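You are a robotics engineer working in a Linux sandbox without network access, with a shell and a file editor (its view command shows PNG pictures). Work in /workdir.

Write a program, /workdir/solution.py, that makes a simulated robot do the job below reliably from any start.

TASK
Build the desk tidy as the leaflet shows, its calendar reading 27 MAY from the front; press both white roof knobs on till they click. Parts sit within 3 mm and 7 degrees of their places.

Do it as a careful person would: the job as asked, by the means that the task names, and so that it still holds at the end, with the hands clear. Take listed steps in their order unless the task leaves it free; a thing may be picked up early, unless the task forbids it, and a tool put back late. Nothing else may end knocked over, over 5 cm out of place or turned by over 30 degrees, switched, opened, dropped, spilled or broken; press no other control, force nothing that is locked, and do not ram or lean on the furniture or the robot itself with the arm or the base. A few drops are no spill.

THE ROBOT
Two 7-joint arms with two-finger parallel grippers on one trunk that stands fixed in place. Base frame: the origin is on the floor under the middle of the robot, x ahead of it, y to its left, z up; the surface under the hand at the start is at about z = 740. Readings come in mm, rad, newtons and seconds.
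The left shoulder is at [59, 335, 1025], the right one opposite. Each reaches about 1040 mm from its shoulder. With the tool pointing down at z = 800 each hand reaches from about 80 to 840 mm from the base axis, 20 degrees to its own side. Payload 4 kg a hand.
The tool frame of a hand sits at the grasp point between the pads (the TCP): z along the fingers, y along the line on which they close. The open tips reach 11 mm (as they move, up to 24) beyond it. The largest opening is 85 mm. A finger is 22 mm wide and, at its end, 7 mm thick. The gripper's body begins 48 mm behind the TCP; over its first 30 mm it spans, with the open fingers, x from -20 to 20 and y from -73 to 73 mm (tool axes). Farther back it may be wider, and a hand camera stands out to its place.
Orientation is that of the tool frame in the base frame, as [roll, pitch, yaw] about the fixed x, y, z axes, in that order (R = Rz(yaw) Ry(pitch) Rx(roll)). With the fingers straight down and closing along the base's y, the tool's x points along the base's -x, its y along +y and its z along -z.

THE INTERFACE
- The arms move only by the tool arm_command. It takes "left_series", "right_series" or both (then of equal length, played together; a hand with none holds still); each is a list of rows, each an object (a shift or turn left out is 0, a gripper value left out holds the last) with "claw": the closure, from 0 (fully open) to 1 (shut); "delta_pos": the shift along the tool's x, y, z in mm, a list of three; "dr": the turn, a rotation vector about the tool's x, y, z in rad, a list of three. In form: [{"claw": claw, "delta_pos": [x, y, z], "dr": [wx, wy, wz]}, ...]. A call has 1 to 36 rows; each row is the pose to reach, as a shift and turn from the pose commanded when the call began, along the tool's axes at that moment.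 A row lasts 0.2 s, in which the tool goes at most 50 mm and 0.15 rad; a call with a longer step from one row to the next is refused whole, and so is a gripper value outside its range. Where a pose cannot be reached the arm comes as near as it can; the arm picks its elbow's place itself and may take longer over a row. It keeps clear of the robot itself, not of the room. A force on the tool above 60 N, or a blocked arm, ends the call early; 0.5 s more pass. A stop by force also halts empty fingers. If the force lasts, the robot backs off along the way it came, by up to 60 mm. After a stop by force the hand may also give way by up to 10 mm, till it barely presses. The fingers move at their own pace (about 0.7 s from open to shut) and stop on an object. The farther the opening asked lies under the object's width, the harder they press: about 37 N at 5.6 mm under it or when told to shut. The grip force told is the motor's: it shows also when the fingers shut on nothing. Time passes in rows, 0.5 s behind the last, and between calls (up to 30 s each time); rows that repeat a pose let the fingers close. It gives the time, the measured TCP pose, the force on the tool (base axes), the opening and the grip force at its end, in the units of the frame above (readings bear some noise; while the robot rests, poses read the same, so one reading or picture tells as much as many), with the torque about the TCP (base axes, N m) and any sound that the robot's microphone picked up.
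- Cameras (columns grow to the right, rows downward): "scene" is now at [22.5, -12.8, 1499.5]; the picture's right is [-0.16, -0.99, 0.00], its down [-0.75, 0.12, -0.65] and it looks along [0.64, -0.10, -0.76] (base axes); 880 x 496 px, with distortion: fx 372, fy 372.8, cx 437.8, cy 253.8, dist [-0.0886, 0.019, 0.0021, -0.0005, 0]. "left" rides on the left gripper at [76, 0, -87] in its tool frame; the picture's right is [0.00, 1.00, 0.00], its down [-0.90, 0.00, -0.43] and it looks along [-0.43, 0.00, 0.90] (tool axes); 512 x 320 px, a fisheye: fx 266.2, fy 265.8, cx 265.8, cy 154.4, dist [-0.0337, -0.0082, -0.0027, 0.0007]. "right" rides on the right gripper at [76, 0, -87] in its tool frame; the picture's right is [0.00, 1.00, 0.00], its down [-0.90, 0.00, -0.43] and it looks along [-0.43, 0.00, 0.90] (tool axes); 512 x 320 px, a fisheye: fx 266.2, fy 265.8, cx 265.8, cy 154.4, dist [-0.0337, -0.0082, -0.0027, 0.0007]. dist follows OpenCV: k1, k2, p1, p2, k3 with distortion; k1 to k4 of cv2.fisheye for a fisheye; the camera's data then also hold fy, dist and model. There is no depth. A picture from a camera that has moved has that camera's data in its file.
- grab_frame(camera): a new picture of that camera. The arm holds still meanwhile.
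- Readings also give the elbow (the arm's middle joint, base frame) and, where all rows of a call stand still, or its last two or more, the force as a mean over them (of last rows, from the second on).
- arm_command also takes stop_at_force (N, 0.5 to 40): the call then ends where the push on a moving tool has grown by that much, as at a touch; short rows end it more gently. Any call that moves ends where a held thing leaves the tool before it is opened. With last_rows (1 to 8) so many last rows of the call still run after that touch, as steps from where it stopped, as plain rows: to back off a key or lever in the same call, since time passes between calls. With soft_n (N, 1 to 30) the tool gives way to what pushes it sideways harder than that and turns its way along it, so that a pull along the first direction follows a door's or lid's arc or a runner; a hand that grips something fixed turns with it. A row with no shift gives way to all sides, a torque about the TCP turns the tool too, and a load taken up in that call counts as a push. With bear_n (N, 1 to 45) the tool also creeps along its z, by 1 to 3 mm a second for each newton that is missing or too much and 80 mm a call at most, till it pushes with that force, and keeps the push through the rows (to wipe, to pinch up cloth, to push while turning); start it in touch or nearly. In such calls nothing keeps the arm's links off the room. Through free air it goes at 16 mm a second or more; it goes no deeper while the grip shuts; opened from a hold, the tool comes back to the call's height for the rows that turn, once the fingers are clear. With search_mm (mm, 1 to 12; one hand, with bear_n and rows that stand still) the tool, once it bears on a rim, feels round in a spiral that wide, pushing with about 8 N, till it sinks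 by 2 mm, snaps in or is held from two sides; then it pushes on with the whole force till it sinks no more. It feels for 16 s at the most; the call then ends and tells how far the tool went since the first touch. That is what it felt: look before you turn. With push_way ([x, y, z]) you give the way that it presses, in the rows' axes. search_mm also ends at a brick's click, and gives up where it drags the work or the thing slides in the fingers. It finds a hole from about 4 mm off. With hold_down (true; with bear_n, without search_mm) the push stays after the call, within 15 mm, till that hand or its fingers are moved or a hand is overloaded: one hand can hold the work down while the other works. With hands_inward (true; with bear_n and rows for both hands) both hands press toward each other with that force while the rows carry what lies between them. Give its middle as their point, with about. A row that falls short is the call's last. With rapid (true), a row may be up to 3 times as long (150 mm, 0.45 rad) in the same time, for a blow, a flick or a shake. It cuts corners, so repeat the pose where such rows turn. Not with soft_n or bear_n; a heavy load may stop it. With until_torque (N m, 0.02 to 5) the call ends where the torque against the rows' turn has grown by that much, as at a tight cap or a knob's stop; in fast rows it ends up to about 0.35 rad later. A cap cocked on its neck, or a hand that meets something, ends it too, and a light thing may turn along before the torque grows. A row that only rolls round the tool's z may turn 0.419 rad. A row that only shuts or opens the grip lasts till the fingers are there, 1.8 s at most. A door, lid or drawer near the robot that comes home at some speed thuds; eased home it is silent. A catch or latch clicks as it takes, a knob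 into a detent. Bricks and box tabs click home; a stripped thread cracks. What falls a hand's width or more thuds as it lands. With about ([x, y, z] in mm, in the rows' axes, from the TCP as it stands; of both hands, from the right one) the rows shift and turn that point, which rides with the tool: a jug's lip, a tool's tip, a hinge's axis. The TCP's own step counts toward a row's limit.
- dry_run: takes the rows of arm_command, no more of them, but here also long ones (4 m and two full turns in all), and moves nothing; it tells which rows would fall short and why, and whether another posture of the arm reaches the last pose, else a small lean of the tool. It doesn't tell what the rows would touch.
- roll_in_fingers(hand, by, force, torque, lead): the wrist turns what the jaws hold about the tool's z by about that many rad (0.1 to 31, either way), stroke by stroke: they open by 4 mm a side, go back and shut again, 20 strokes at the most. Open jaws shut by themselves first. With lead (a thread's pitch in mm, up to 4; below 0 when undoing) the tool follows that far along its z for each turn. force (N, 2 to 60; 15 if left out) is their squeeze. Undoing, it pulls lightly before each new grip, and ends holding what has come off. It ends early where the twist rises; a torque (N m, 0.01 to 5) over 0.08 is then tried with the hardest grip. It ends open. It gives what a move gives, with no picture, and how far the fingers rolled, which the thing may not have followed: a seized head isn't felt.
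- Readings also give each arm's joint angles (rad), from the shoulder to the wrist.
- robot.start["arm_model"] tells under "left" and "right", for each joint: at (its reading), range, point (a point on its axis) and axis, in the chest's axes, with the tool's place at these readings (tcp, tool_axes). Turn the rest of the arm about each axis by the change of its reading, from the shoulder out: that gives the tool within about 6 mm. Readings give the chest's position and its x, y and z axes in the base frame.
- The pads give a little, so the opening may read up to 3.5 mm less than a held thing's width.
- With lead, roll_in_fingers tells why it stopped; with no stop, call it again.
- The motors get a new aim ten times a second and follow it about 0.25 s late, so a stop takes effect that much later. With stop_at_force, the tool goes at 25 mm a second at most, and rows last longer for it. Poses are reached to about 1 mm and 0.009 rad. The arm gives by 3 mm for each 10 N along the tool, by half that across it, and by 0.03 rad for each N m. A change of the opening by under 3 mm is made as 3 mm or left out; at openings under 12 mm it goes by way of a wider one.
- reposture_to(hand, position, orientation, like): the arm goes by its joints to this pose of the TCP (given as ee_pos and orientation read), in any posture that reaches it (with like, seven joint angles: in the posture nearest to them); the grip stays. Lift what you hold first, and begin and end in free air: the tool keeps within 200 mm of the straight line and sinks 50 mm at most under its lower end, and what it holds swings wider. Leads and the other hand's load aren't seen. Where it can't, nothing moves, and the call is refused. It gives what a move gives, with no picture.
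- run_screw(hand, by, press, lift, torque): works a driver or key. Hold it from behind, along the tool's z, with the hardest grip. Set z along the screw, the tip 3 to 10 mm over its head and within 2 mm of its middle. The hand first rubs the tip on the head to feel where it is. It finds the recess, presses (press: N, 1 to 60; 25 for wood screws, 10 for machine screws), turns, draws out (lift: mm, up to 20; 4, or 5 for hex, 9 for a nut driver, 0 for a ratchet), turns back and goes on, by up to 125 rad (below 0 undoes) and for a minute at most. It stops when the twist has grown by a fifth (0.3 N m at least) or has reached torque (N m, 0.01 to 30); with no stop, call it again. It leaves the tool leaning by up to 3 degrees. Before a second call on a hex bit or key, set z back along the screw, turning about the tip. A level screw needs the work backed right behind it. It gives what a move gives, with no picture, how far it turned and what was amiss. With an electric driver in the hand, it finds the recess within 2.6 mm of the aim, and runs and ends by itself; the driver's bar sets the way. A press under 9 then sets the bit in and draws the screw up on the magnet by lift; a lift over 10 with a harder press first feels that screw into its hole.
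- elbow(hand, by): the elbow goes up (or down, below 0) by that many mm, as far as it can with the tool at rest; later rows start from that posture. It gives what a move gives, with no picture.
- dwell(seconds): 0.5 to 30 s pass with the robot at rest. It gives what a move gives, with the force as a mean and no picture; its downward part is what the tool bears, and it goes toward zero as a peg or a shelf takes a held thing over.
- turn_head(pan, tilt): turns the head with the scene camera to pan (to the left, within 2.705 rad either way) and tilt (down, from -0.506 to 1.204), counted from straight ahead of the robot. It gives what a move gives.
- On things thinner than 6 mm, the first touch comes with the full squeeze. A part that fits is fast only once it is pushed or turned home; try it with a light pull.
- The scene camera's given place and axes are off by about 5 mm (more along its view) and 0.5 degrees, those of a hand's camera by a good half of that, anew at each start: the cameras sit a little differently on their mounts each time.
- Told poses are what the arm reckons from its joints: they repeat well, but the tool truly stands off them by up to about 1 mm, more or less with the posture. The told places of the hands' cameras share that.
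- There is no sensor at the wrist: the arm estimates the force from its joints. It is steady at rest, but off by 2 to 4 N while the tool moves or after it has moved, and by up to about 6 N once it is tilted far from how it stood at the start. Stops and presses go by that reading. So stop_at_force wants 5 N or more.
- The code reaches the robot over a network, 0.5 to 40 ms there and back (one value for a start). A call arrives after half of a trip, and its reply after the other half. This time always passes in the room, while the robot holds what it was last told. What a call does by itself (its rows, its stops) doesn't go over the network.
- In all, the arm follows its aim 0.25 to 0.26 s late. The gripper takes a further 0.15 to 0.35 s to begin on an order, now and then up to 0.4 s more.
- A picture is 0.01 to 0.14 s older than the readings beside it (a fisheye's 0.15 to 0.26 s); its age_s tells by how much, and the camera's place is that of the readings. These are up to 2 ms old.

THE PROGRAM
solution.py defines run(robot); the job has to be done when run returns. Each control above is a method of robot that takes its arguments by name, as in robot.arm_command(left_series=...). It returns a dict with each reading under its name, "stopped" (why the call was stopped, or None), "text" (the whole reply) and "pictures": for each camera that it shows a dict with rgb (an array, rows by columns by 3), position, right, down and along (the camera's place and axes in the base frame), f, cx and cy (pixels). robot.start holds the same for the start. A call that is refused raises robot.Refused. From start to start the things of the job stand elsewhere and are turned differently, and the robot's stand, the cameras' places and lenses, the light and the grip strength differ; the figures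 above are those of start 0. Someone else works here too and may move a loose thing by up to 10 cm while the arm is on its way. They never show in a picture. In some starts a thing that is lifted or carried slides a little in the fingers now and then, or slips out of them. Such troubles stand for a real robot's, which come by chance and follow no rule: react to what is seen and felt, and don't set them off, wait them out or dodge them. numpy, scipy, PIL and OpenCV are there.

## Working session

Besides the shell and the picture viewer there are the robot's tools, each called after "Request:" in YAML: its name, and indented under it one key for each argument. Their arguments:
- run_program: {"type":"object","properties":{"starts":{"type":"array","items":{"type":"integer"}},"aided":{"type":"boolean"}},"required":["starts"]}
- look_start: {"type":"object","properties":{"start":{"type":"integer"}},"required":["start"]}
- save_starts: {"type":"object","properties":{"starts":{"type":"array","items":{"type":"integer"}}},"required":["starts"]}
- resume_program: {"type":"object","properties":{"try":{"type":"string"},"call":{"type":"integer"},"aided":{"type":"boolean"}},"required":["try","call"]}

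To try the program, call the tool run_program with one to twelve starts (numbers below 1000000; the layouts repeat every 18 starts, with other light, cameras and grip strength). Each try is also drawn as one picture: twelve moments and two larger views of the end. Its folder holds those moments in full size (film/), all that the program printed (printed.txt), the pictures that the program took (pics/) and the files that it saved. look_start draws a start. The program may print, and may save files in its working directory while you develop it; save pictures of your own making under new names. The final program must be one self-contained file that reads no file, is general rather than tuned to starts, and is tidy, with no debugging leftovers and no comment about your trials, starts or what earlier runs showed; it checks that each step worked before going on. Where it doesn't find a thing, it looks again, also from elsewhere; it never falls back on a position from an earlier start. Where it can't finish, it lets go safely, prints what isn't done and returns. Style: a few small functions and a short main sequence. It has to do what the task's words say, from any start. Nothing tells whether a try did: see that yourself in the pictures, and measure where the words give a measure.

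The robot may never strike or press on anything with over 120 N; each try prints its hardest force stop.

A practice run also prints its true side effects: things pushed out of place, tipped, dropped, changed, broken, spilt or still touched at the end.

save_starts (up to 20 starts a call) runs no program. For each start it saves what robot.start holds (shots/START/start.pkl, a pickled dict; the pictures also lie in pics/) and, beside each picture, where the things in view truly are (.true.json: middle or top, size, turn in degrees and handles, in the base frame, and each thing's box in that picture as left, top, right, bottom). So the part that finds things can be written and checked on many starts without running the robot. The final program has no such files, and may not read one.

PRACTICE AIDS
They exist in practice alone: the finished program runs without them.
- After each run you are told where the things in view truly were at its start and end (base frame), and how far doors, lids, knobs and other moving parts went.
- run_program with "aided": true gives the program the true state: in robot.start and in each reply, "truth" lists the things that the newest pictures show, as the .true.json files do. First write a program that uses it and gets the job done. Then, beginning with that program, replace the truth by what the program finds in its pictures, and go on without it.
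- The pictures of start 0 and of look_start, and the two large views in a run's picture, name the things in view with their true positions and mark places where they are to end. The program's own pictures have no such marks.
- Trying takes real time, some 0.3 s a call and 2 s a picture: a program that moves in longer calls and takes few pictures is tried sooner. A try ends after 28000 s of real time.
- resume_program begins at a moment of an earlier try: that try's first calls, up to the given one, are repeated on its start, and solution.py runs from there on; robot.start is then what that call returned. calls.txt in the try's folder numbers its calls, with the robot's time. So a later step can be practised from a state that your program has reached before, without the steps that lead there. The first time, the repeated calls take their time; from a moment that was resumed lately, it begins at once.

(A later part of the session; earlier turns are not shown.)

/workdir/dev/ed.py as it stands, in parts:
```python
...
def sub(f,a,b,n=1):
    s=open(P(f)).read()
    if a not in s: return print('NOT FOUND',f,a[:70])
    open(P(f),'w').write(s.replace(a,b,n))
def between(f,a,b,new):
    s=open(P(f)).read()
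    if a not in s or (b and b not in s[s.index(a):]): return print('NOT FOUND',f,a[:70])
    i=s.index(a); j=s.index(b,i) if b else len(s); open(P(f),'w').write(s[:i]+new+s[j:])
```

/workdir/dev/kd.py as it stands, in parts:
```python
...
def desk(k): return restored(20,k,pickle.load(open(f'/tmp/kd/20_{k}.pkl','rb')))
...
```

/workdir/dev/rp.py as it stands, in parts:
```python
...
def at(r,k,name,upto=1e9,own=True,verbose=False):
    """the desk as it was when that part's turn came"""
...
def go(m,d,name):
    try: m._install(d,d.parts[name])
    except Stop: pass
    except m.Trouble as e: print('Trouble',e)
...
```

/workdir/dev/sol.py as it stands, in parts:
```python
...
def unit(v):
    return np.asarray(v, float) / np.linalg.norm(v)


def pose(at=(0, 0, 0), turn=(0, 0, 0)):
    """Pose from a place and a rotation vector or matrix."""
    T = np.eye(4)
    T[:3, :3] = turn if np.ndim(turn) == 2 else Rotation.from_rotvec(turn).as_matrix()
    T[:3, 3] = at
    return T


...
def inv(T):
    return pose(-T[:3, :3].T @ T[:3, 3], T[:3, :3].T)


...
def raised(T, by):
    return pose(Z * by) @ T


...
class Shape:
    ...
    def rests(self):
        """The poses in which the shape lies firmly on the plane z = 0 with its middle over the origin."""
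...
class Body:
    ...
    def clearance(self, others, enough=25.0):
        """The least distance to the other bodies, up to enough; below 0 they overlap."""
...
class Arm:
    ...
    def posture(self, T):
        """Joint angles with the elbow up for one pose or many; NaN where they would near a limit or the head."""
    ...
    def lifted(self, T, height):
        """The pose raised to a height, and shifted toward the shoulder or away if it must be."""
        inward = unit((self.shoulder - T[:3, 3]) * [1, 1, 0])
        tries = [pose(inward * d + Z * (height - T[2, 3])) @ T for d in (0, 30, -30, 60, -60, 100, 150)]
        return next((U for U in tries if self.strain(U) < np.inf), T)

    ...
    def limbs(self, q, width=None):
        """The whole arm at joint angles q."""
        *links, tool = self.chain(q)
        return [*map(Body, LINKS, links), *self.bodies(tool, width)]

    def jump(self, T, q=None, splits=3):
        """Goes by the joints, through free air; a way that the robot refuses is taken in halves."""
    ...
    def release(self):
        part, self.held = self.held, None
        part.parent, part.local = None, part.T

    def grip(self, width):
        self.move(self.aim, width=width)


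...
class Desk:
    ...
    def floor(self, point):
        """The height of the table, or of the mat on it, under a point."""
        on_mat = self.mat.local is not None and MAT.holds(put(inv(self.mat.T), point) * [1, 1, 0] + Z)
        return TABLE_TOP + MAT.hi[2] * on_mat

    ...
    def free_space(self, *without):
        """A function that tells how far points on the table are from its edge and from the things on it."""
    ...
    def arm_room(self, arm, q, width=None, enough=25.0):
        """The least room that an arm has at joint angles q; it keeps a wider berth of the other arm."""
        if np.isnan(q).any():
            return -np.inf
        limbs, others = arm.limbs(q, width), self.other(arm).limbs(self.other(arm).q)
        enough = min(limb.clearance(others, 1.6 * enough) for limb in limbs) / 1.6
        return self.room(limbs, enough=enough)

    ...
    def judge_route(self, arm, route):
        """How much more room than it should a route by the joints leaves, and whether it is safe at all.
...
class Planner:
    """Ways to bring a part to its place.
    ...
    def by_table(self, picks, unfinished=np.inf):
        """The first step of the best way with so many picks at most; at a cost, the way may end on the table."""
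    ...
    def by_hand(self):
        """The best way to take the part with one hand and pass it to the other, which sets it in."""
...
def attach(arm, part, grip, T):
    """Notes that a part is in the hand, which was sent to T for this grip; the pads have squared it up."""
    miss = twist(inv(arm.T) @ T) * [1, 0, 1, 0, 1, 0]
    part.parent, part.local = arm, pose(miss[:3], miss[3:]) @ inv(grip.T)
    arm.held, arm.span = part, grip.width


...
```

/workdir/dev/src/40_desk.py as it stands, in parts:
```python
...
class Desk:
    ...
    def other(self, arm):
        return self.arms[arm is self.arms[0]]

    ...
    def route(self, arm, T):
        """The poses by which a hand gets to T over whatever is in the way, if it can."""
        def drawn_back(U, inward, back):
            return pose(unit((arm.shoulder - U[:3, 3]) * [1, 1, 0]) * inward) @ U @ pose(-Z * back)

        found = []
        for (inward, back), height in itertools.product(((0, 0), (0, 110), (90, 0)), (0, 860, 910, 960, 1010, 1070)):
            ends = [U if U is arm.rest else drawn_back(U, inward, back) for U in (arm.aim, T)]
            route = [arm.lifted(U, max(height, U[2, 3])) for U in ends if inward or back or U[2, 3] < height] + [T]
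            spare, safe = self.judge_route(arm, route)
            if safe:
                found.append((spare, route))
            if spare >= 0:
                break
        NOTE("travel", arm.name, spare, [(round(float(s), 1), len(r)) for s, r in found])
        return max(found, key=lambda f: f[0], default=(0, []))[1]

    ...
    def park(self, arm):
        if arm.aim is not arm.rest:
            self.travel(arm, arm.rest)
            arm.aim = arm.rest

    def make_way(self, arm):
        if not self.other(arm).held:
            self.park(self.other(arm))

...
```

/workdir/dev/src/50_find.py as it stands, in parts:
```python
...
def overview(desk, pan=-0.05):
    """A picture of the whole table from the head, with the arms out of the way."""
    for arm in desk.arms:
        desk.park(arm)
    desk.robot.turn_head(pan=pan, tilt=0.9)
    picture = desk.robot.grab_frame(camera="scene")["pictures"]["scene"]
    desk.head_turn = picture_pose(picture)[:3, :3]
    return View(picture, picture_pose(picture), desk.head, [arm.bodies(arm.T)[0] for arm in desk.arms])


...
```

```bash
cd /workdir/dev; cat > t60.py <<'E'
from rp import *
m,R,d=at(31,519,'left tall wall',upto=146)
go(m,d,'left tall wall')
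print(R.i, R.next[0])
L,Rr=d.arms
for a in d.arms:
    print(a.name,a.q,a.T[:3,3],a.held and a.held.name)
    for b in a.limbs(a.q): print('   ',b.T[:3,3],b.T[:3,2])
A,B=L.limbs(L.q),Rr.limbs(Rr.q)
print(np.array([[a.clearance([b],100) for b in B] for a in A]))
T=L.rest
def drawn_back(U, inward, back):
    return m.pose(m.unit((L.shoulder - U[:3, 3]) * [1, 1, 0]) * inward) @ U @ m.pose(-m.Z * back)
import itertools
for (inward, back), height in itertools.product(((0, 0), (0, 110), (90, 0)), (0, 1010, 1070)):
    ends = [U if U is L.rest else drawn_back(U, inward, back) for U in (L.aim, T)]
    route = [L.lifted(U, max(height, U[2, 3])) for U in ends if inward or back or U[2, 3] < height] + [T]
    print(inward,back,height,d.judge_route(L,route))
    joints = np.array([L.q, *map(L.posture, route)])
    print(joints)
    if np.isnan(joints).any(): continue
    steps=np.vstack([np.linspace(a,b,10) for a,b in zip(joints,joints[1:])])
    print([round(d.arm_room(L,q)) for q in steps])
E
python t60.py
```

```text
left tall wall: it slipped out of the fingers
left tall wall: the left arm has no free way; trying again
left tall wall: the left arm has no free way; trying again
left tall wall: the left arm has no free way
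146 arm_command
left [ 0.41  0.74  0.01  1.33 -0.55  1.66  0.09] [502.  348.4 966.8] None
    [  60.   329.9 1024.7] [0.62 0.27 0.74]
    [ 320.45  442.48 1335.45] [ 0.8   0.36 -0.48]
    [501.47 349.65 966.33] [-0.23 -0.67 -0.71]
right [ 1.19  0.86 -0.01  1.02 -0.53  0.96 -0.98] [450.4 287.5 942.5] left tall wall
    [  60.  -330.1 1024.7] [0.28 0.7  0.65]
    [ 177.83  -34.06 1299.56] [ 0.36  0.88 -0.3 ]
    [451.02 287.85 943.06] [ 0.52  0.14 -0.84]
    [509.47 286.77 874.33] [-0.67  0.04  0.74]
[[100.    48.22  43.87 100.  ]
 [100.    74.31  72.88 100.  ]
 [100.   100.    22.97  52.55]]
0 0 0 (np.float64(-29.640065522618237), np.False_)
[[ 0.41  0.74  0.01  1.33 -0.55  1.66  0.09]
 [ 0.49 -0.33  0.    2.11  0.    1.37  0.49]]
[14, 8, 7, 1, -5, -10, -8, 0, 13, 14]
0 0 1010 (np.float64(-31.506985334481744), np.False_)
[[ 0.41  0.74  0.01  1.33 -0.55  1.66  0.09]
 [ 0.41  0.69  0.    1.27 -0.55  1.75  0.03]
 [ 0.49 -0.33  0.    2.11  0.    1.37  0.49]]
[14, 14, 15, 16, 16, 15, 16, 17, 17, 19, 19, 14, 13, 6, -2, -11, -9, 1, 12, 14]
0 0 1070 (np.float64(-26.96058008336956), np.False_)
[[ 0.41  0.74  0.01  1.33 -0.55  1.66  0.09]
 [ 0.41  0.65  0.    1.15 -0.57  1.88 -0.06]
 [ 0.49 -0.34  0.    2.05  0.    1.44  0.49]
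 [ 0.49 -0.33  0.    2.11  0.    1.37  0.49]]
[14, 16, 16, 17, 21, 23, 25, 25, 25, 25, 25, 25, 21, 14, 8, -3, -8, 4, 18, 16, 16, 16, 17, 17, 17, 17, 16, 16, 15, 14]
0 110 0 (np.float64(-21.918232572541598), np.False_)
[[ 0.41  0.74  0.01  1.33 -0.55  1.66  0.09]
 [ 0.52  0.73  0.    1.08 -0.52  1.93  0.04]
 [ 0.49 -0.33  0.    2.11  0.    1.37  0.49]
 [ 0.49 -0.33  0.    2.11  0.    1.37  0.49]]
[14, 18, 19, 23, 25, 25, 25, 25, 25, 25, 25, 25, 25, 22, 18, 4, -3, 5, 14, 14, 14, 14, 14, 14, 14, 14, 14, 14, 14, 14]
0 110 1010 (np.float64(-21.918232572541598), np.False_)
[[ 0.41  0.74  0.01  1.33 -0.55  1.66  0.09]
 [ 0.52  0.73  0.    1.08 -0.52  1.93  0.04]
 [ 0.49 -0.33  0.    2.11  0.    1.37  0.49]
 [ 0.49 -0.33  0.    2.11  0.    1.37  0.49]]
[14, 18, 19, 23, 25, 25, 25, 25, 25, 25, 25, 25, 25, 22, 18, 4, -3, 5, 14, 14, 14, 14, 14, 14, 14, 14, 14, 14, 14, 14]
0 110 1070 (np.float64(-22.35838030016476), np.False_)
[[ 0.41  0.74  0.01  1.33 -0.55  1.66  0.09]
 [ 0.54  0.64  0.    1.16 -0.51  1.94  0.05]
 [ 0.49 -0.34  0.    2.05  0.    1.44  0.49]
 [ 0.49 -0.33  0.    2.11  0.    1.37  0.49]]
[14, 18, 18, 24, 25, 25, 25, 25, 25, 25, 25, 25, 25, 21, 11, 0, -4, 10, 20, 16, 16, 16, 17, 17, 17, 17, 16, 16, 15, 14]
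90 0 0 (np.float64(-35.7075324479102), np.False_)
[[ 0.41  0.74  0.01  1.33 -0.55  1.66  0.09]
 [ 0.48  0.57  0.    1.65 -0.51  1.54  0.21]
 [ 0.49 -0.33  0.    2.11  0.    1.37  0.49]
 [ 0.49 -0.33  0.    2.11  0.    1.37  0.49]]
[14, 11, 8, 5, 2, -2, -5, -9, -12, -10, -10, -6, -8, -11, -18, -15, -7, 5, 15, 14, 14, 14, 14, 14, 14, 14, 14, 14, 14, 14]
90 0 1010 (np.float64(-34.74360308586756), np.False_)
[[ 0.41  0.74  0.01  1.33 -0.55  1.66  0.09]
 [ 0.48  0.51  0.    1.59 -0.51  1.65  0.16]
 [ 0.49 -0.33  0.    2.11  0.    1.37  0.49]
 [ 0.49 -0.33  0.    2.11  0.    1.37  0.49]]
[14, 11, 8, 7, 4, 3, 0, -3, -4, -6, -6, -14, -13, -11, -15, -12, -4, 6, 15, 14, 14, 14, 14, 14, 14, 14, 14, 14, 14, 14]
90 0 1070 (np.float64(-34.1099581961133), np.False_)
[[ 0.41  0.74  0.01  1.33 -0.55  1.66  0.09]
 [ 0.48  0.45  0.    1.49 -0.52  1.79  0.07]
 [ 0.49 -0.34  0.    2.05  0.    1.44  0.49]
 [ 0.49 -0.33  0.    2.11  0.    1.37  0.49]]
[14, 13, 12, 10, 11, 10, 11, 10, 9, 7, 7, 1, -6, -13, -16, -11, 0, 12, 17, 16, 16, 16, 17, 17, 17, 17, 16, 16, 15, 14]
```

```bash
cd /workdir/dev; cat tail.py | head -120; cat t28.py; cat /tmp/mm.sh; nproc
```

```text
import pickle, time, traceback
np.set_printoptions(precision=2, suppress=True, linewidth=220)
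_L = {}


def _fmt(w):
    return "%.2f" % w if isinstance(w, (float, np.floating)) else "(%s)" % ",".join(map(_fmt, w)) if isinstance(w, tuple) else str(w)


def NOTE(*words):
    if words[0] == "travel" and words[2] >= 0:
        return
    if words[0] == "CRASH":
        words = (*words, traceback.format_exc())
    print("%d@%.0f" % (len(_L["rec"]), _L.get("t", 0)), *map(_fmt, words), file=_L["f"], flush=True)


class _Rec:
    def __init__(self, robot):
        self.r, self.start, self.Refused = robot, robot.start, robot.Refused

    def __getattr__(self, name):
        def call(**kw):
            try:
                out = getattr(self.r, name)(**kw)
            except self.Refused as e:
                _L["rec"].append((name, kw, str(e)))
                NOTE("REFUSED", name, e)
                raise
            _L["t"] = out.get("time_s", _L.get("t", 0))
            if _L["t"] > CAP:
                raise TimeoutError("dev cap")
            keep = dict(out)
            keep["pictures"] = {k: dict(p, rgb=cv2.imencode(".png", p["rgb"])[1].tobytes()) for k, p in out.get("pictures", {}).items()}
            _L["rec"].append((name, kw, keep))
            extra = [k for k in out if "sound" in k or "heard" in k]
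            if extra:
                NOTE("SOUND", [out[k] for k in extra])
            if out.get("stopped") and "stop_at_force" not in kw:
                NOTE("STOPPED", name, out["stopped"])
            return out
        return call


_run, _install = run, install


def install(desk, part):
    NOTE("=====", part.name)
    _L["states"][part.name] = len(_L["rec"]), _state(desk)
    _install(desk, part)
    if part.name == STOP_AFTER:
        raise Trouble("dev stop")


CAP = 2600
STOP_AFTER = None
RESUME = None
_NAMES = "table leaflet mat rack stand base".split()


def _state(desk):
    return copy.deepcopy(dict(
        bodies={n: getattr(desk, n).local for n in _NAMES},
        parts={n: (None if p.local is None else p.T, p.seat, p.home, None) for n, p in desk.parts.items()},
        cams=[(c.local, c.grey, c.bright) for c in [desk.head, *(a.camera for a in desk.arms)]],
        arms=[(None if a.aim is a.rest else a.aim, a.mount) for a in desk.arms]))


def _restore(robot, state, start):
    now, robot.start = robot.dwell(seconds=0.5), start
    desk = Desk(robot)
    for n, T in state["bodies"].items():
        getattr(desk, n).local = T
    for n, (T, placed, home, origin) in state["parts"].items():
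        p = desk.parts[n]
        placed = p.place if placed is True else None if placed is False else placed
        p.seat, p.home, p.parent = placed, home, None if placed is None else desk.base
        if T is not None:
            p.T = T
    for c, s in zip([desk.head, *(a.camera for a in desk.arms)], state["cams"]):
        c.local, c.grey, c.bright = s
    for a, (aim, mount) in zip(desk.arms, state["arms"]):
        a.read(now)
        a.aim, a.mount = a.rest if aim is None else aim, mount
    return desk


def experiment(desk):
    build(desk)


def run(robot):
    _L.update(f=open("log.txt", "w"), rec=[], states={})
    t0 = time.time()
    try:
        if RESUME:
            try:
                experiment(_restore(_Rec(robot), *RESUME))
            except Trouble as why:
                NOTE("TROUBLE", why)
        else:
            _run(_Rec(robot))
    except Exception:
        NOTE("CRASH", traceback.format_exc())
        print(traceback.format_exc()[-300:])
    finally:
        NOTE("END real", time.time() - t0)
        pickle.dump((robot.start, _L["rec"]), open("rec.pkl", "wb"))
        pickle.dump((_L["states"], RESUME), open("states.pkl", "wb"))
from sv import *
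import pv,glob,re,os
KNOBS={0:[(543,-436),(929,-332)],1:[(492,-516),(607,-450)],2:[(704,-537),(869,-403)],3:[(444,-147),(444,12)],4:[(515,-400),(804,-108)],5:[(539,-390),(701,-420)],6:[(575,-305),(764,-125)],7:[(531,-361),(781,-357)],8:[(805,-74),(863,-317)],9:[(444,-266),(333,-173)],10:[(664,-380),(420,-124)],11:[(596,-188),(517,-129)],12:[(1042,-431),(939,-386)],13:[(755,-122),(936,-258)],14:[(550,-345),(753,-362)],15:[(492,-377),(670,-397)],16:[(604,-212),(690,-422)],17:[(636,-342),(655,-236)]}
def parked():
    seen={}
    for r in sorted(glob.glob('/workdir/runs/0*')):
        n,k=map(int,re.findall(r'(\d+)_start(\d+)',r)[0]); fs=sorted(glob.glob(r+'/pics/*_scene.png'))
        if n>=7 and len(fs)>1: seen[k]=fs[1]
    for k in sorted(seen):
        T=[]
        for j in range(k%18,260,18):
            if os.path.exists(f'/workdir/shots/{j}'):
                t=json.load(open(f'/workdir/shots/{j}/pics/000_scene.true.json'))['things']; have={x['name'] for x in T}; T+=[x for x in t if x['name'] not in have]
        yield k,R(k%18).start,pv.picture(seen[k]),T
def report(k,d,T,loose=True):
    out=[]; ew=tr(T,'end wall')
    for n,m in NAMES.items():
        b=d.base if m=='base' else d.parts[m]; t=tr(T,n)
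        if t and (loose or m in('base','back wall')):
            e=999 if b.local is None else np.linalg.norm(b.middle[:2]-t[0]['centre'][:2])
            if e>24: out.append('%s %.0f'%(m.upper() if m in('base','back wall') else m,e))
    for xy in KNOBS[k%18]*loose:
        e=min(999 if d.parts[n].local is None else np.linalg.norm(d.parts[n].T[:2,3]-xy) for n in('left knob','right knob'))
        if e>26: out.append('knob%s'%(xy,))
    e=np.linalg.norm((d.parts['left end wall'].middle-ew[0]['centre'])[:2]) if d.rack.local is not None and ew else 999
    if e>24: out.append('RACK %.0f'%e)
    if out: print(k,k%18,*out,[None if d.parts[n].local is None else d.parts[n].T[:2,3].astype(int).tolist() for n in('left knob','right knob')],sep=' | ',flush=True)
if __name__=='__main__':
  os.makedirs('/tmp/fu',exist_ok=True)
  for i,(k,s,p,T) in enumerate(parked()):
    if i%2!=int(sys.argv[1]): continue
    d,v=view_of(s,p,True)
    if len(sys.argv)>2:
        st=pickle.load(open(f'/tmp/fu/{k}.pkl','rb')); d=pv.restored(0,k%18,st); v.camera=d.head; ok=True
    else:
        ok=find_furniture(d,v); pickle.dump(pv.state(d),open(f'/tmp/fu/{k}.pkl','wb'))
    if ok: find_loose(d,v)
    report(k,d,T); pickle.dump(pv.state(d),open(f"/tmp/fu/all{k}.pkl","wb"))
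cd /workdir/dev; (timeout 550 python3 mock.py $1 0 1 2 3 4 5 6 7 8 > /tmp/m0.txt 2>&1 &  timeout 550 python3 mock.py $1 9 10 11 12 13 14 15 16 17 > /tmp/m1.txt 2>&1; wait); cat /tmp/m0.txt /tmp/m1.txt | grep -v "NO WATCHER.*knob" | cut -c1-200
2
```

```bash
cd /workdir/dev; cat src/17_parts.py; sed -n 1,104p src/00_head.py
```

```text
# Printed marks as bitmaps: digits of 16 x 24 dots a mm apart, words of 48 x 12 dots 2/3 mm apart.
MARKS = {
    "0": "01800ff01ff83ffc7c3c781e781ef81ef81ef81ef81ff81ff81ff81ff81ff81ef81ef81e783e7c3c3ffc3ff80ff003c0",
    "1": "01c007e00fe03fe07fe073e001e001e001e001e001e001e001e001e001e001e003e003e003f03ffe7fff7fff7fff7fff",
    "2": "000007f01ffc3ffe7c3e781e301f001e001e003e007e00fc01f803f007e00fc01f803f007e00ff00ffffffffffffffff",
    "3": "03c01ff83ffc7ffe7c3e781e001e001e003e00fc03f803f803fc007e003f001f301f781ff83f7fff7ffe3ffc1ff80000",
    "4": "00000078007c00fc01fc03fc03fc077c0e3c0e3c1c3c3c3c783c703cf03cf87effffffffffff00fe007e003e003e003c",
    "6": "00000ff01ff83ffc7c3c781c7800f000f000f3f0fff8fffcfc3ef81ef81ef01ff01ff81e781e7c3e3ffc1ffc0ff00180",
    "7": "ffffffffffffffff001f003e003c007c00f800f001f001e003e003c007c007c007800f800f800f800f800f800f800f80",
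    "8": "07e01ff83ffc7c3e781e781e781e781e3c3c3ffc0ff00ff03ffc7c3e781ef81ff81ff81ff81f781e7c3e3ffc1ff807e0",
    "MAY": "00000020000001e1c070030001e3e0ff9f8003fff1ff3f8003fffffe3f0003fffffe3f00"
           "03fffffe3e0003ffffff3c0001ffffff3c0001ffff9e3c0001ff7f0c3c00001c0e000800",
    "JUNE": "07800ce0c7fc07cc1cf0effc03dc1cf8ef1801dc1cf8ef0001dc1cfcef0001dc1cffeffc"
            "01dc1cffeffc01dc1ce7ef00018c1ce7ef003f8f38e3ef803f87f8c3effe1e03e001c7fc",
    "JULY": "00c003c0081001ff07e01c3801ff07f01ef001ff87f00ff001ff87f007e001ff87f007c0"
            "01ff87f803c001ff8ff803c007fffffe03c00ff7fffe07c00fe3fffe07c00fc1f8f86180"}


def printed(text, depth, normal, up=Z):
    """A printed face: its pose on the part and its marks at two dots a mm."""
    rows, scale = (24, 2) if len(text) == 1 else (12, 4 / 3)
    dots = np.unpackbits(np.frombuffer(bytes.fromhex(MARKS[text]), np.uint8)).reshape(rows, -1)
    marks = np.pad(cv2.resize(dots.astype(np.float32), None, fx=scale, fy=scale), 3)
    return aimed(depth * normal, normal, up), cv2.GaussianBlur(marks, (0, 0), 1)


Grip = namedtuple("Grip", "T width cost")


def grips(at, across, width, tilts=(0, 15, 30, 42), up=Z, play=11.0, cost=0.0):
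    """Grips in a part's frame that close along across and reach down to at, leaning by each tilt either way."""
    found = []
    for tilt in sorted({side * t * DEG for t in tilts for side in (1, -1)}):
        back, rise = put(spin(across, tilt), up), 11 * np.sin(tilt)
        tips = at + abs(rise) * up - np.clip(rise, -play, play) * np.cross(across, up)
        found += [Grip(aimed(tips + back * tip_reach(width), -back, flip * across), width, cost + tilt ** 2)
                  for flip in (1, -1)]
    return found


@lru_cache
def spare_grips(shape):
    """Grips across a shape from each of its six sides: in the middle and near the ends, deep and less deep."""
    solid = Shape([(*box, None) for box, colour in zip(shape.boxes, shape.colours) if colour])
    found = []
    for up, across in itertools.product([*AXES, *-AXES], AXES):
        if abs(up @ across) > 0.5:
            continue
        side = np.cross(across, up)
        s, a, h = (solid.frame @ np.c_[side, across, up]).T
        end = np.ptp(s) / 2 - 12
        for off in (0, -end, end) if end > 15 else (0,):
            at = (s.min() + s.max()) / 2 + off
            near, deepest = abs(s - at) < 11, h.min() + 1.5
            for height in {max(h[near].max() - depth, deepest) for depth in (17, 33 * (len(shape.boxes) > 1) or 17)}:
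                span = a[near & (h > height + 1)]
                if np.ptp(span) < 80:
                    tips = side * at + up * height + across * (span.min() + span.max()) / 2
                    found += grips(tips, across, np.ptp(span), (0, 20, 35, 45, 55), up, max(end + 4 - abs(off), 3),
                                   0.5 + abs(off) / 30 + np.ptp(span) / 80)
    return found


ONE_WAY = [np.eye(4)]
TWO_WAYS = [np.eye(4), spin(Z, np.pi)]
BAR_WAYS = [S for S in CUBE_WAYS if S[0, 0]]
ALL_ROUND = [spin(Z, a * DEG) for a in range(0, 360, 30)]
SIDES = [("left", -1), ("right", 1)]


class Part(Body):
    """A piece of the kit, and how it goes into the tidy.

    place is its pose there, same lists the turns of it that are as good, and holds the grips to set it with.
    way lists the poses, from its place, that it is led through; at the last one it is let go. With a push,
    it is then pushed home at that height. It is lined up with the part named in on, or else with the base.
    """

    def __init__(self, name, shape, place, holds, same=ONE_WAY, way=ONE_WAY, push=None, on=None, prints=()):
        super().__init__(shape)
        self.name, self.place, self.same, self.way, self.push, self.on = name, place, same, way, push, on
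        self.holds = [hold._replace(T=S @ hold.T) for S in (same if len(same) > 2 else ONE_WAY) for hold in holds]
        self.prints, self.home, self.seat, self.lost_at, self.tried = prints, None, None, None, Counter()
        self.goes, self.askew = 0, False

    @property
    def grips(self):
        return self.holds + (spare_grips(self.shape) if len(self.shape.sharp) else [])

    @property
    def placed(self):
        return self.seat is not None

    @property
    def racked(self):
        return self.is_racked(self.T)

    def is_racked(self, T):
        """Whether it would stand, at this pose, in the holder that it came in."""
        return self.home is not None and misfit(T, self.home) < 30


def rolled(x, z, angle, edge):
    """A shift, and a roll about the bottom edge at x = edge that lifts the other one."""
    return pose([x + edge, 0, z], Y * angle * DEG * np.sign(edge)) @ pose(-X * edge)


def frame_parts():
    """The walls, panels and dividers, which slot into the base and into each other."""
    wall_holds = [g for x in (0, -57, 57) for g in grips([x, 0, 54], Y, 6, (0, 15, 30, 40, 50), cost=abs(x) / 30)]
    panel_holds = grips([-6, 0, 52], Y, 6, (0, 15)) + grips([-6, 0, 58], Y, 6, (0, 15, 30), cost=1)
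    divider_holds = grips(53 * Z, X, 6) + grips(58 * Z, X, 6, cost=1)
    return [
        Part("back wall", BACK_WALL, pose(24 * Y), wall_holds, TWO_WAYS),
        *(Part(f"{n} tall wall", tall_wall(s), pose([40.5 * s, -1, 0]), grips(64 * Z, X, 6)) for n, s in SIDES),
        *(Part(f"{n} end wall", END_WALL, pose([108.5 * s, -1, 0]), grips(52 * Z, X, 6)) for n, s in SIDES),
        *(Part(f"{n} front panel", FRONT_PANEL, pose([80.5 * s, -26, 0], Z * np.pi * (s < 0)), panel_holds)
          for n, s in SIDES),
        *(Part(f"{n} divider", DIVIDER, pose([74.5 * s, -1, 0]), divider_holds, TWO_WAYS) for n, s in SIDES)]


def bay_parts():
    """The drawer, the shelf and the month bars, which come down in front of their places and are pushed back."""
    past_ledges = [rolled(2, 28, 7, -31.5), rolled(2, 22, 7, -31.5), rolled(-0.8, 22, 7, -31.5),
                   pose([-0.8, 0, 22]), pose([0, 0, 15]), pose()]
    return [
        Part("drawer", DRAWER, pose(-8.5 * Y), grips([0, -17.5, 4], X, 63, (15, 25, 35), play=0),
             way=[pose(-28 * Y) @ W for W in past_ledges], push=1.5),
        Part("shelf", SHELF, pose([0, -9, 26]), grips([0, 11.45, 19], Y, 5.9, (0,)),
             way=[pose([0, -6, 42], 20 * DEG * Y) @ pose(-3 * Z), pose([0, -6, 38]), pose([0, -6, 0])], push=1.5),
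        Part("green bar", bar("green"), pose([0, -6.5, 38]), grips(Z * -4, Y, 12, (0, 15)), BAR_WAYS,
             way=[pose(-21 * Y)], push=5.5, on="shelf"),
        Part("blue bar", bar("blue"), pose([0, -18.5, 38]), grips(Z * -0.3, Y, 12, (0, 15)), BAR_WAYS,
             way=[pose(-12.5 * Y)], push=5.5, on="shelf"),
        Part("white bar", bar("white"), pose([0, -30.5, 38]), grips(Z * 1.5, Y, 12, (0,)),
             way=[pose([0, -2.5, 5])], push=5.5, on="shelf",
             prints=[printed("MAY", 6, -Y), printed("JUNE", 6, Z, Y), printed("JULY", 6, Y)])]


def top_parts():
    """The day cubes, the roof, its knobs and the flower."""
    cube_holds = grips(Z * 2, Y, 36, (0, 15))
    roof_holds = grips(Z * -4, Y, 58, (0, 15, 30)) + grips(Z * 1.5, Y, 58, (0, 15), cost=1.5)
    knob_holds = grips(-5.8 * Z, Y, 16.7, (0, 15, 30, 42, 50, 55, 58))
    return [
        Part("pink cube", cube("pink"), pose([-18.5, -19, 62]), cube_holds, on="shelf",
             way=[pose([4, -1, 50]), pose([4, -1, 4]), pose([-0.3, -1, 4]), pose([-0.3, -1, 0])],
             prints=[printed("2", 18, -Y), printed("0", 18, Z, Y), printed("1", 18, -X), printed("3", 18, X),
                     printed("4", 18, Y)]),
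        Part("cream cube", cube("cream"), pose([18.5, -19, 62]), cube_holds, on="shelf", way=[pose([0, -1, 0])],
             prints=[printed("7", 18, -Y), printed("6", 18, Z, Y), printed("0", 18, -X), printed("1", 18, X),
                     printed("2", 18, Y), printed("8", 18, -Z, -Y)]),
        Part("roof", ROOF, pose([0, -10, 84]), roof_holds, TWO_WAYS),
        *(Part(f"{n} knob", KNOB, pose([40.5 * s, -10, 97.3]), knob_holds, ALL_ROUND, on="roof") for n, s in SIDES),
        Part("flower", flower(), pose([0, -10, 90]), grips(20 * Z, Y, 6), TWO_WAYS, on="roof")]


def kit():
    """The parts in the order of the leaflet."""
    return frame_parts() + bay_parts() + top_parts()


# How the flat parts come packed in their rack.
RACKED = {"left end wall": pose([-110, 0, 0]), "left divider": pose([-66, 0, -8]), "left tall wall": pose([-22, 0, 0]),
          "right end wall": pose([22, 0, 0]), "right divider": pose([66, 0, -8]), "right tall wall": pose([110, 0, 0]),
          "left front panel": pose([-79.2, -92, -8], Z * np.pi), "right front panel": pose([20.9, -92, -8]),
          "flower": pose([105, -92, 0])}


"""Builds the slot-together desk tidy and sets its calendar to 27 MAY.

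Every part has a model made of boxes. The head camera finds the parts roughly, the hand
cameras fit the models' edges to a fraction of a millimetre, and each part is then picked,
measured in the fingers, lowered into its place and checked there.
Lengths are in mm, angles in rad, and poses are 4 x 4 matrices in the robot's base frame.
"""
import copy
import itertools
from collections import Counter, namedtuple
from functools import cached_property, lru_cache

import cv2
import numpy as np
from scipy import ndimage
from scipy.spatial import ConvexHull, KDTree
from scipy.spatial.transform import Rotation

X, Y, Z = AXES = np.eye(3)
DEG = np.pi / 180
HANDS = ("left", "right")


def NOTE(*words):
    pass


class Trouble(Exception):
    """The job cannot go on."""


class Mishap(Trouble):
    """A step went wrong in a way that another go may mend."""


# ---------------------------------------------------------------- poses

def unit(v):
    return np.asarray(v, float) / np.linalg.norm(v)


def pose(at=(0, 0, 0), turn=(0, 0, 0)):
    """Pose from a place and a rotation vector or matrix."""
    T = np.eye(4)
    T[:3, :3] = turn if np.ndim(turn) == 2 else Rotation.from_rotvec(turn).as_matrix()
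    T[:3, 3] = at
    return T


def spin(axis, angle):
    return pose(turn=np.asarray(axis, float) * angle)


def aimed(at, z, y):
    """Pose with the given z axis and its y axis as near to y as can be."""
    z = unit(z)
    y = unit(y - z * np.dot(y, z))
    return pose(at, np.c_[np.cross(y, z), y, z])


def inv(T):
    return pose(-T[:3, :3].T @ T[:3, 3], T[:3, :3].T)


def put(T, points):
    return np.asarray(points, float) @ T[:3, :3].T + T[:3, 3]


def twist(T):
    """Shift and rotation vector of a pose."""
    return np.r_[T[:3, 3], Rotation.from_matrix(T[:3, :3]).as_rotvec()]


def apart(A, B):
    """Distance and angle between two poses."""
    d = twist(inv(A) @ B)
    return np.linalg.norm(d[:3]), np.linalg.norm(d[3:])


def misfit(A, B):
    """About how far the ends of a part move from one pose to another."""
    return np.dot(apart(A, B), [1, 70])


def between(A, B, count):
    """So many even steps from pose A, the last one being B."""
    d = twist(inv(A) @ B)
    return [A @ pose(d[:3] * k / count, d[3:] * k / count) for k in range(1, count + 1)]


def raised(T, by):
    return pose(Z * by) @ T


def turned(T, angle, about=(0, 0, 0)):
    """The pose turned about the upright through one of its own points."""
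    at = put(T, about)
    return pose(at, Z * angle) @ pose(-at) @ T


def heading(T):
    return np.arctan2(T[1, 0], T[0, 0])
```

```bash
cd /workdir/dev; cat > t61.py <<'E'
# hand-over stress: are there routes before and after?
from rp import *
import time, itertools
seed=int(sys.argv[1]); limit=float(sys.argv[2]); rng=np.random.default_rng(seed); t0=time.time(); n=0; bad=0
cases=[]
def put_arm(a,T):
    a.q=a.posture(T); a.T=a.aim=T
while time.time()-t0<limit:
    k=int(rng.integers(500,512)); name=rng.choice(['left tall wall','right tall wall','left end wall','right end wall','left front panel','right front panel','left divider','drawer','shelf','green bar','white bar','pink cube','roof','flower','back wall'])
    m,R,d=at(30,k,name,own=False)
    p=d.parts[name]
    for a in d.arms: put_arm(a,a.rest); a.width=85
    free=d.free_space(p)
    for _ in range(200):
        xy=np.r_[rng.uniform(330,800),rng.uniform(-480,480),740]
        if free(xy[None])[0]>np.linalg.norm(p.shape.size)/2+15: break
    rest=p.shape.rests[rng.integers(len(p.shape.rests))]
    T=m.pose([*xy[:2],d.floor(xy)],m.Z*rng.uniform(0,6.28))@rest
    p.parent=None;p.local=T;p.home=None
    W=m.Planner(d,p)
    if W.by_table(2): continue
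    s=W.by_hand()
    if not s: continue
    n+=1
    g,t=s.arm,s.then.arm; res=[]
    G=s.take@s.grip.T; put_arm(g,m.raised(G,60)); g.width=s.grip.width
    m.attach(g,p,s.grip,g.T)
    G=s.leave@m.inv(p.local); res.append(bool(d.route(g,G))); put_arm(g,G)
    U=p.T@s.then.grip.T; res.append(bool(d.route(t,U@m.pose(-m.Z*m.BACK_OFF)))); put_arm(t,U); t.width=s.then.grip.width
    g.release(); m.attach(t,p,s.then.grip,U); g.width=min(s.grip.width+16,85); put_arm(g,G@m.pose(-m.Z*m.BACK_OFF))
    res.append(bool(d.route(g,g.rest)))
    p.local=p.local@m.inv(s.then.leave)@d.goal(p)
    goal=m.raised(d.goal(p)@p.way[0]@m.inv(p.local),100)
    res.append(bool(d.route(t,goal)))
    put_arm(g,g.rest); res.append(bool(d.route(t,goal)))
    if not all(res[:3]) or not res[4]: bad+=1; print(k,name,g.name,s.leave[:3,3],res,flush=True)
print('cases',n,'bad',bad)
E
(timeout 280 python t61.py 1 200 > /tmp/h1.txt 2>&1 & timeout 280 python t61.py 2 200 > /tmp/h2.txt 2>&1; wait); cat /tmp/h1.txt /tmp/h2.txt
```

```text
cases 43 bad 0
cases 36 bad 0
```

```bash
cd /workdir/dev; cp -r src src_031; python - <<'E'
from ed import *
between('40_desk.py','''        def drawn_back(U, inward, back):''','''            route = [arm.lifted(U''','''        def drawn_back(U, inward, outward, back):
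            shift = unit((arm.shoulder - U[:3, 3]) * [1, 1, 0]) * inward + Y * arm.side * outward
            return pose(shift) @ U @ pose(-Z * back)

        found, detours = [], ((0, 0, 0), (0, 0, 110), (90, 0, 0), (0, 130, 0), (0, 130, 60))
        for detour, height in itertools.product(detours, (0, 860, 910, 960, 1010, 1070)):
            ends = [U if U is arm.rest else drawn_back(U, *detour) for U in (arm.aim, T)]
''')
sub('40_desk.py','if inward or back or U[2, 3] < height]','if any(detour) or U[2, 3] < height]')
E
sed -n '/def route/,/def viewpoints/p' src/40_desk.py; cat ed.py
```

```text
    def route(self, arm, T):
        """The poses by which a hand gets to T over whatever is in the way, if it can."""
        def drawn_back(U, inward, outward, back):
            shift = unit((arm.shoulder - U[:3, 3]) * [1, 1, 0]) * inward + Y * arm.side * outward
            return pose(shift) @ U @ pose(-Z * back)

        found, detours = [], ((0, 0, 0), (0, 0, 110), (90, 0, 0), (0, 130, 0), (0, 130, 60))
        for detour, height in itertools.product(detours, (0, 860, 910, 960, 1010, 1070)):
            ends = [U if U is arm.rest else drawn_back(U, *detour) for U in (arm.aim, T)]
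            route = [arm.lifted(U, max(height, U[2, 3])) for U in ends if any(detour) or U[2, 3] < height] + [T]
            spare, safe = self.judge_route(arm, route)
            if safe:
                found.append((spare, route))
            if spare >= 0:
                break
        NOTE("travel", arm.name, spare, [(round(float(s), 1), len(r)) for s, r in found])
        return max(found, key=lambda f: f[0], default=(0, []))[1]

    def travel(self, arm, T, width=None):
        """Takes the hand through free air to T; an idle other arm makes way first."""
        if T is not arm.rest:
            self.make_way(arm)
        if width is not None and abs(arm.width - width) > 3:
            arm.grip(width)
        route = self.route(arm, T)
        if not route:
            if arm.aim[2, 3] < 880:
                arm.move(raised(arm.aim, 25), step=5, stop_at_force=15)
            raise Mishap(f"the {arm.name} arm has no free way")
        for U in route:
            arm.jump(U)

    def reaches(self, arm, T):
        """Tries to take the open hand to a viewpoint; tells whether it got there."""
        try:
            self.travel(arm, T, OPEN)
        except Mishap:
            NOTE("viewpoint", arm.name, arm.stop)
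            return False
        return True

    def park(self, arm):
        if arm.aim is not arm.rest:
            self.travel(arm, arm.rest)
            arm.aim = arm.rest

    def make_way(self, arm):
        if not self.other(arm).held:
            self.park(self.other(arm))

    def viewpoints(self, arm, body, distance, variety=1.0, keep_off=()):
def P(f): return f if f[0]=='/' else '/workdir/dev/'+('src/' if f[0].isdigit() else '')+f
def sub(f,a,b,n=1):
    s=open(P(f)).read()
    if a not in s: return print('NOT FOUND',f,a[:70])
    open(P(f),'w').write(s.replace(a,b,n))
def between(f,a,b,new):
    s=open(P(f)).read()
    if a not in s or (b and b not in s[s.index(a):]): return print('NOT FOUND',f,a[:70])
    i=s.index(a); j=s.index(b,i) if b else len(s); open(P(f),'w').write(s[:i]+new+s[j:])
```

```bash
cd /workdir/dev; python - <<'E'
from ed import *
sub('40_desk.py','''"""Takes the hand through free air to T; an idle other arm makes way first."""''','''"""Takes the hand through free air to T. An idle other arm makes way first or, if hemmed in, afterwards."""''')
sub('40_desk.py','''        for U in route:
            arm.jump(U)
''','''        for U in route:
            arm.jump(U)
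        if T is not arm.rest:
            self.make_way(arm)
''')
sub('40_desk.py','''        if not self.other(arm).held:
            self.park(self.other(arm))
''','''        """Parks the other arm, if it is idle and can get away."""
        if not self.other(arm).held:
            with suppress(Mishap):
                self.park(self.other(arm))
''')
sub('00_head.py','from functools','from contextlib import suppress\nfrom functools')
sub('50_find.py','''    for arm in desk.arms:
        desk.park(arm)
    desk.robot.turn_head''','''    desk.make_way(desk.arms[0])
    for arm in desk.arms:
        desk.park(arm)
    desk.robot.turn_head''')
E
./build.sh; cat > t60.py <<'E'
from rp import *
m,R,d=at(31,519,'left tall wall',upto=146,own=False,verbose=True)
go(m,d,'left tall wall')
print(R.i, R.next)
L,Rr=d.arms
p=Rr.held
goal=m.raised(d.goal(p)@p.way[0]@m.inv(p.local),100)
print(len(d.route(Rr,goal)))
E
python t60.py | tail -8
```

```text
136 held [0.3  0.61 0.61] 0.60 [ 0.41  1.83  0.51 -0.   -0.32 -4.08]
136 travel right 4.00 [(4.0, 1)]
141 held [0.62 0.79 0.21] 0.89 [-0.29 -0.5   0.22 -0.17 -0.08  0.24]
144 grip 6 6.00
146 travel left -13.31 [(-14.3, 3), (-14.3, 3), (-14.3, 3), (-14.3, 3), (-14.3, 3), (-13.3, 3)]
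146 ('reposture_to', {'hand': 'left', 'position': [376.95169176368637, 460.437232039959, 1070.0], 'orientation': [2.528172949586366, 0.5185119480085874, 0.27978103442514346], 'like': [-0.7139296981899896, 0.5355175672286737, 0.0, 1.3482914597865485, -0.38689715518482287, 1.9406375750435534, 0.25473383035112596]})
146 travel right 0.69 [(0.7, 1)]
1
```

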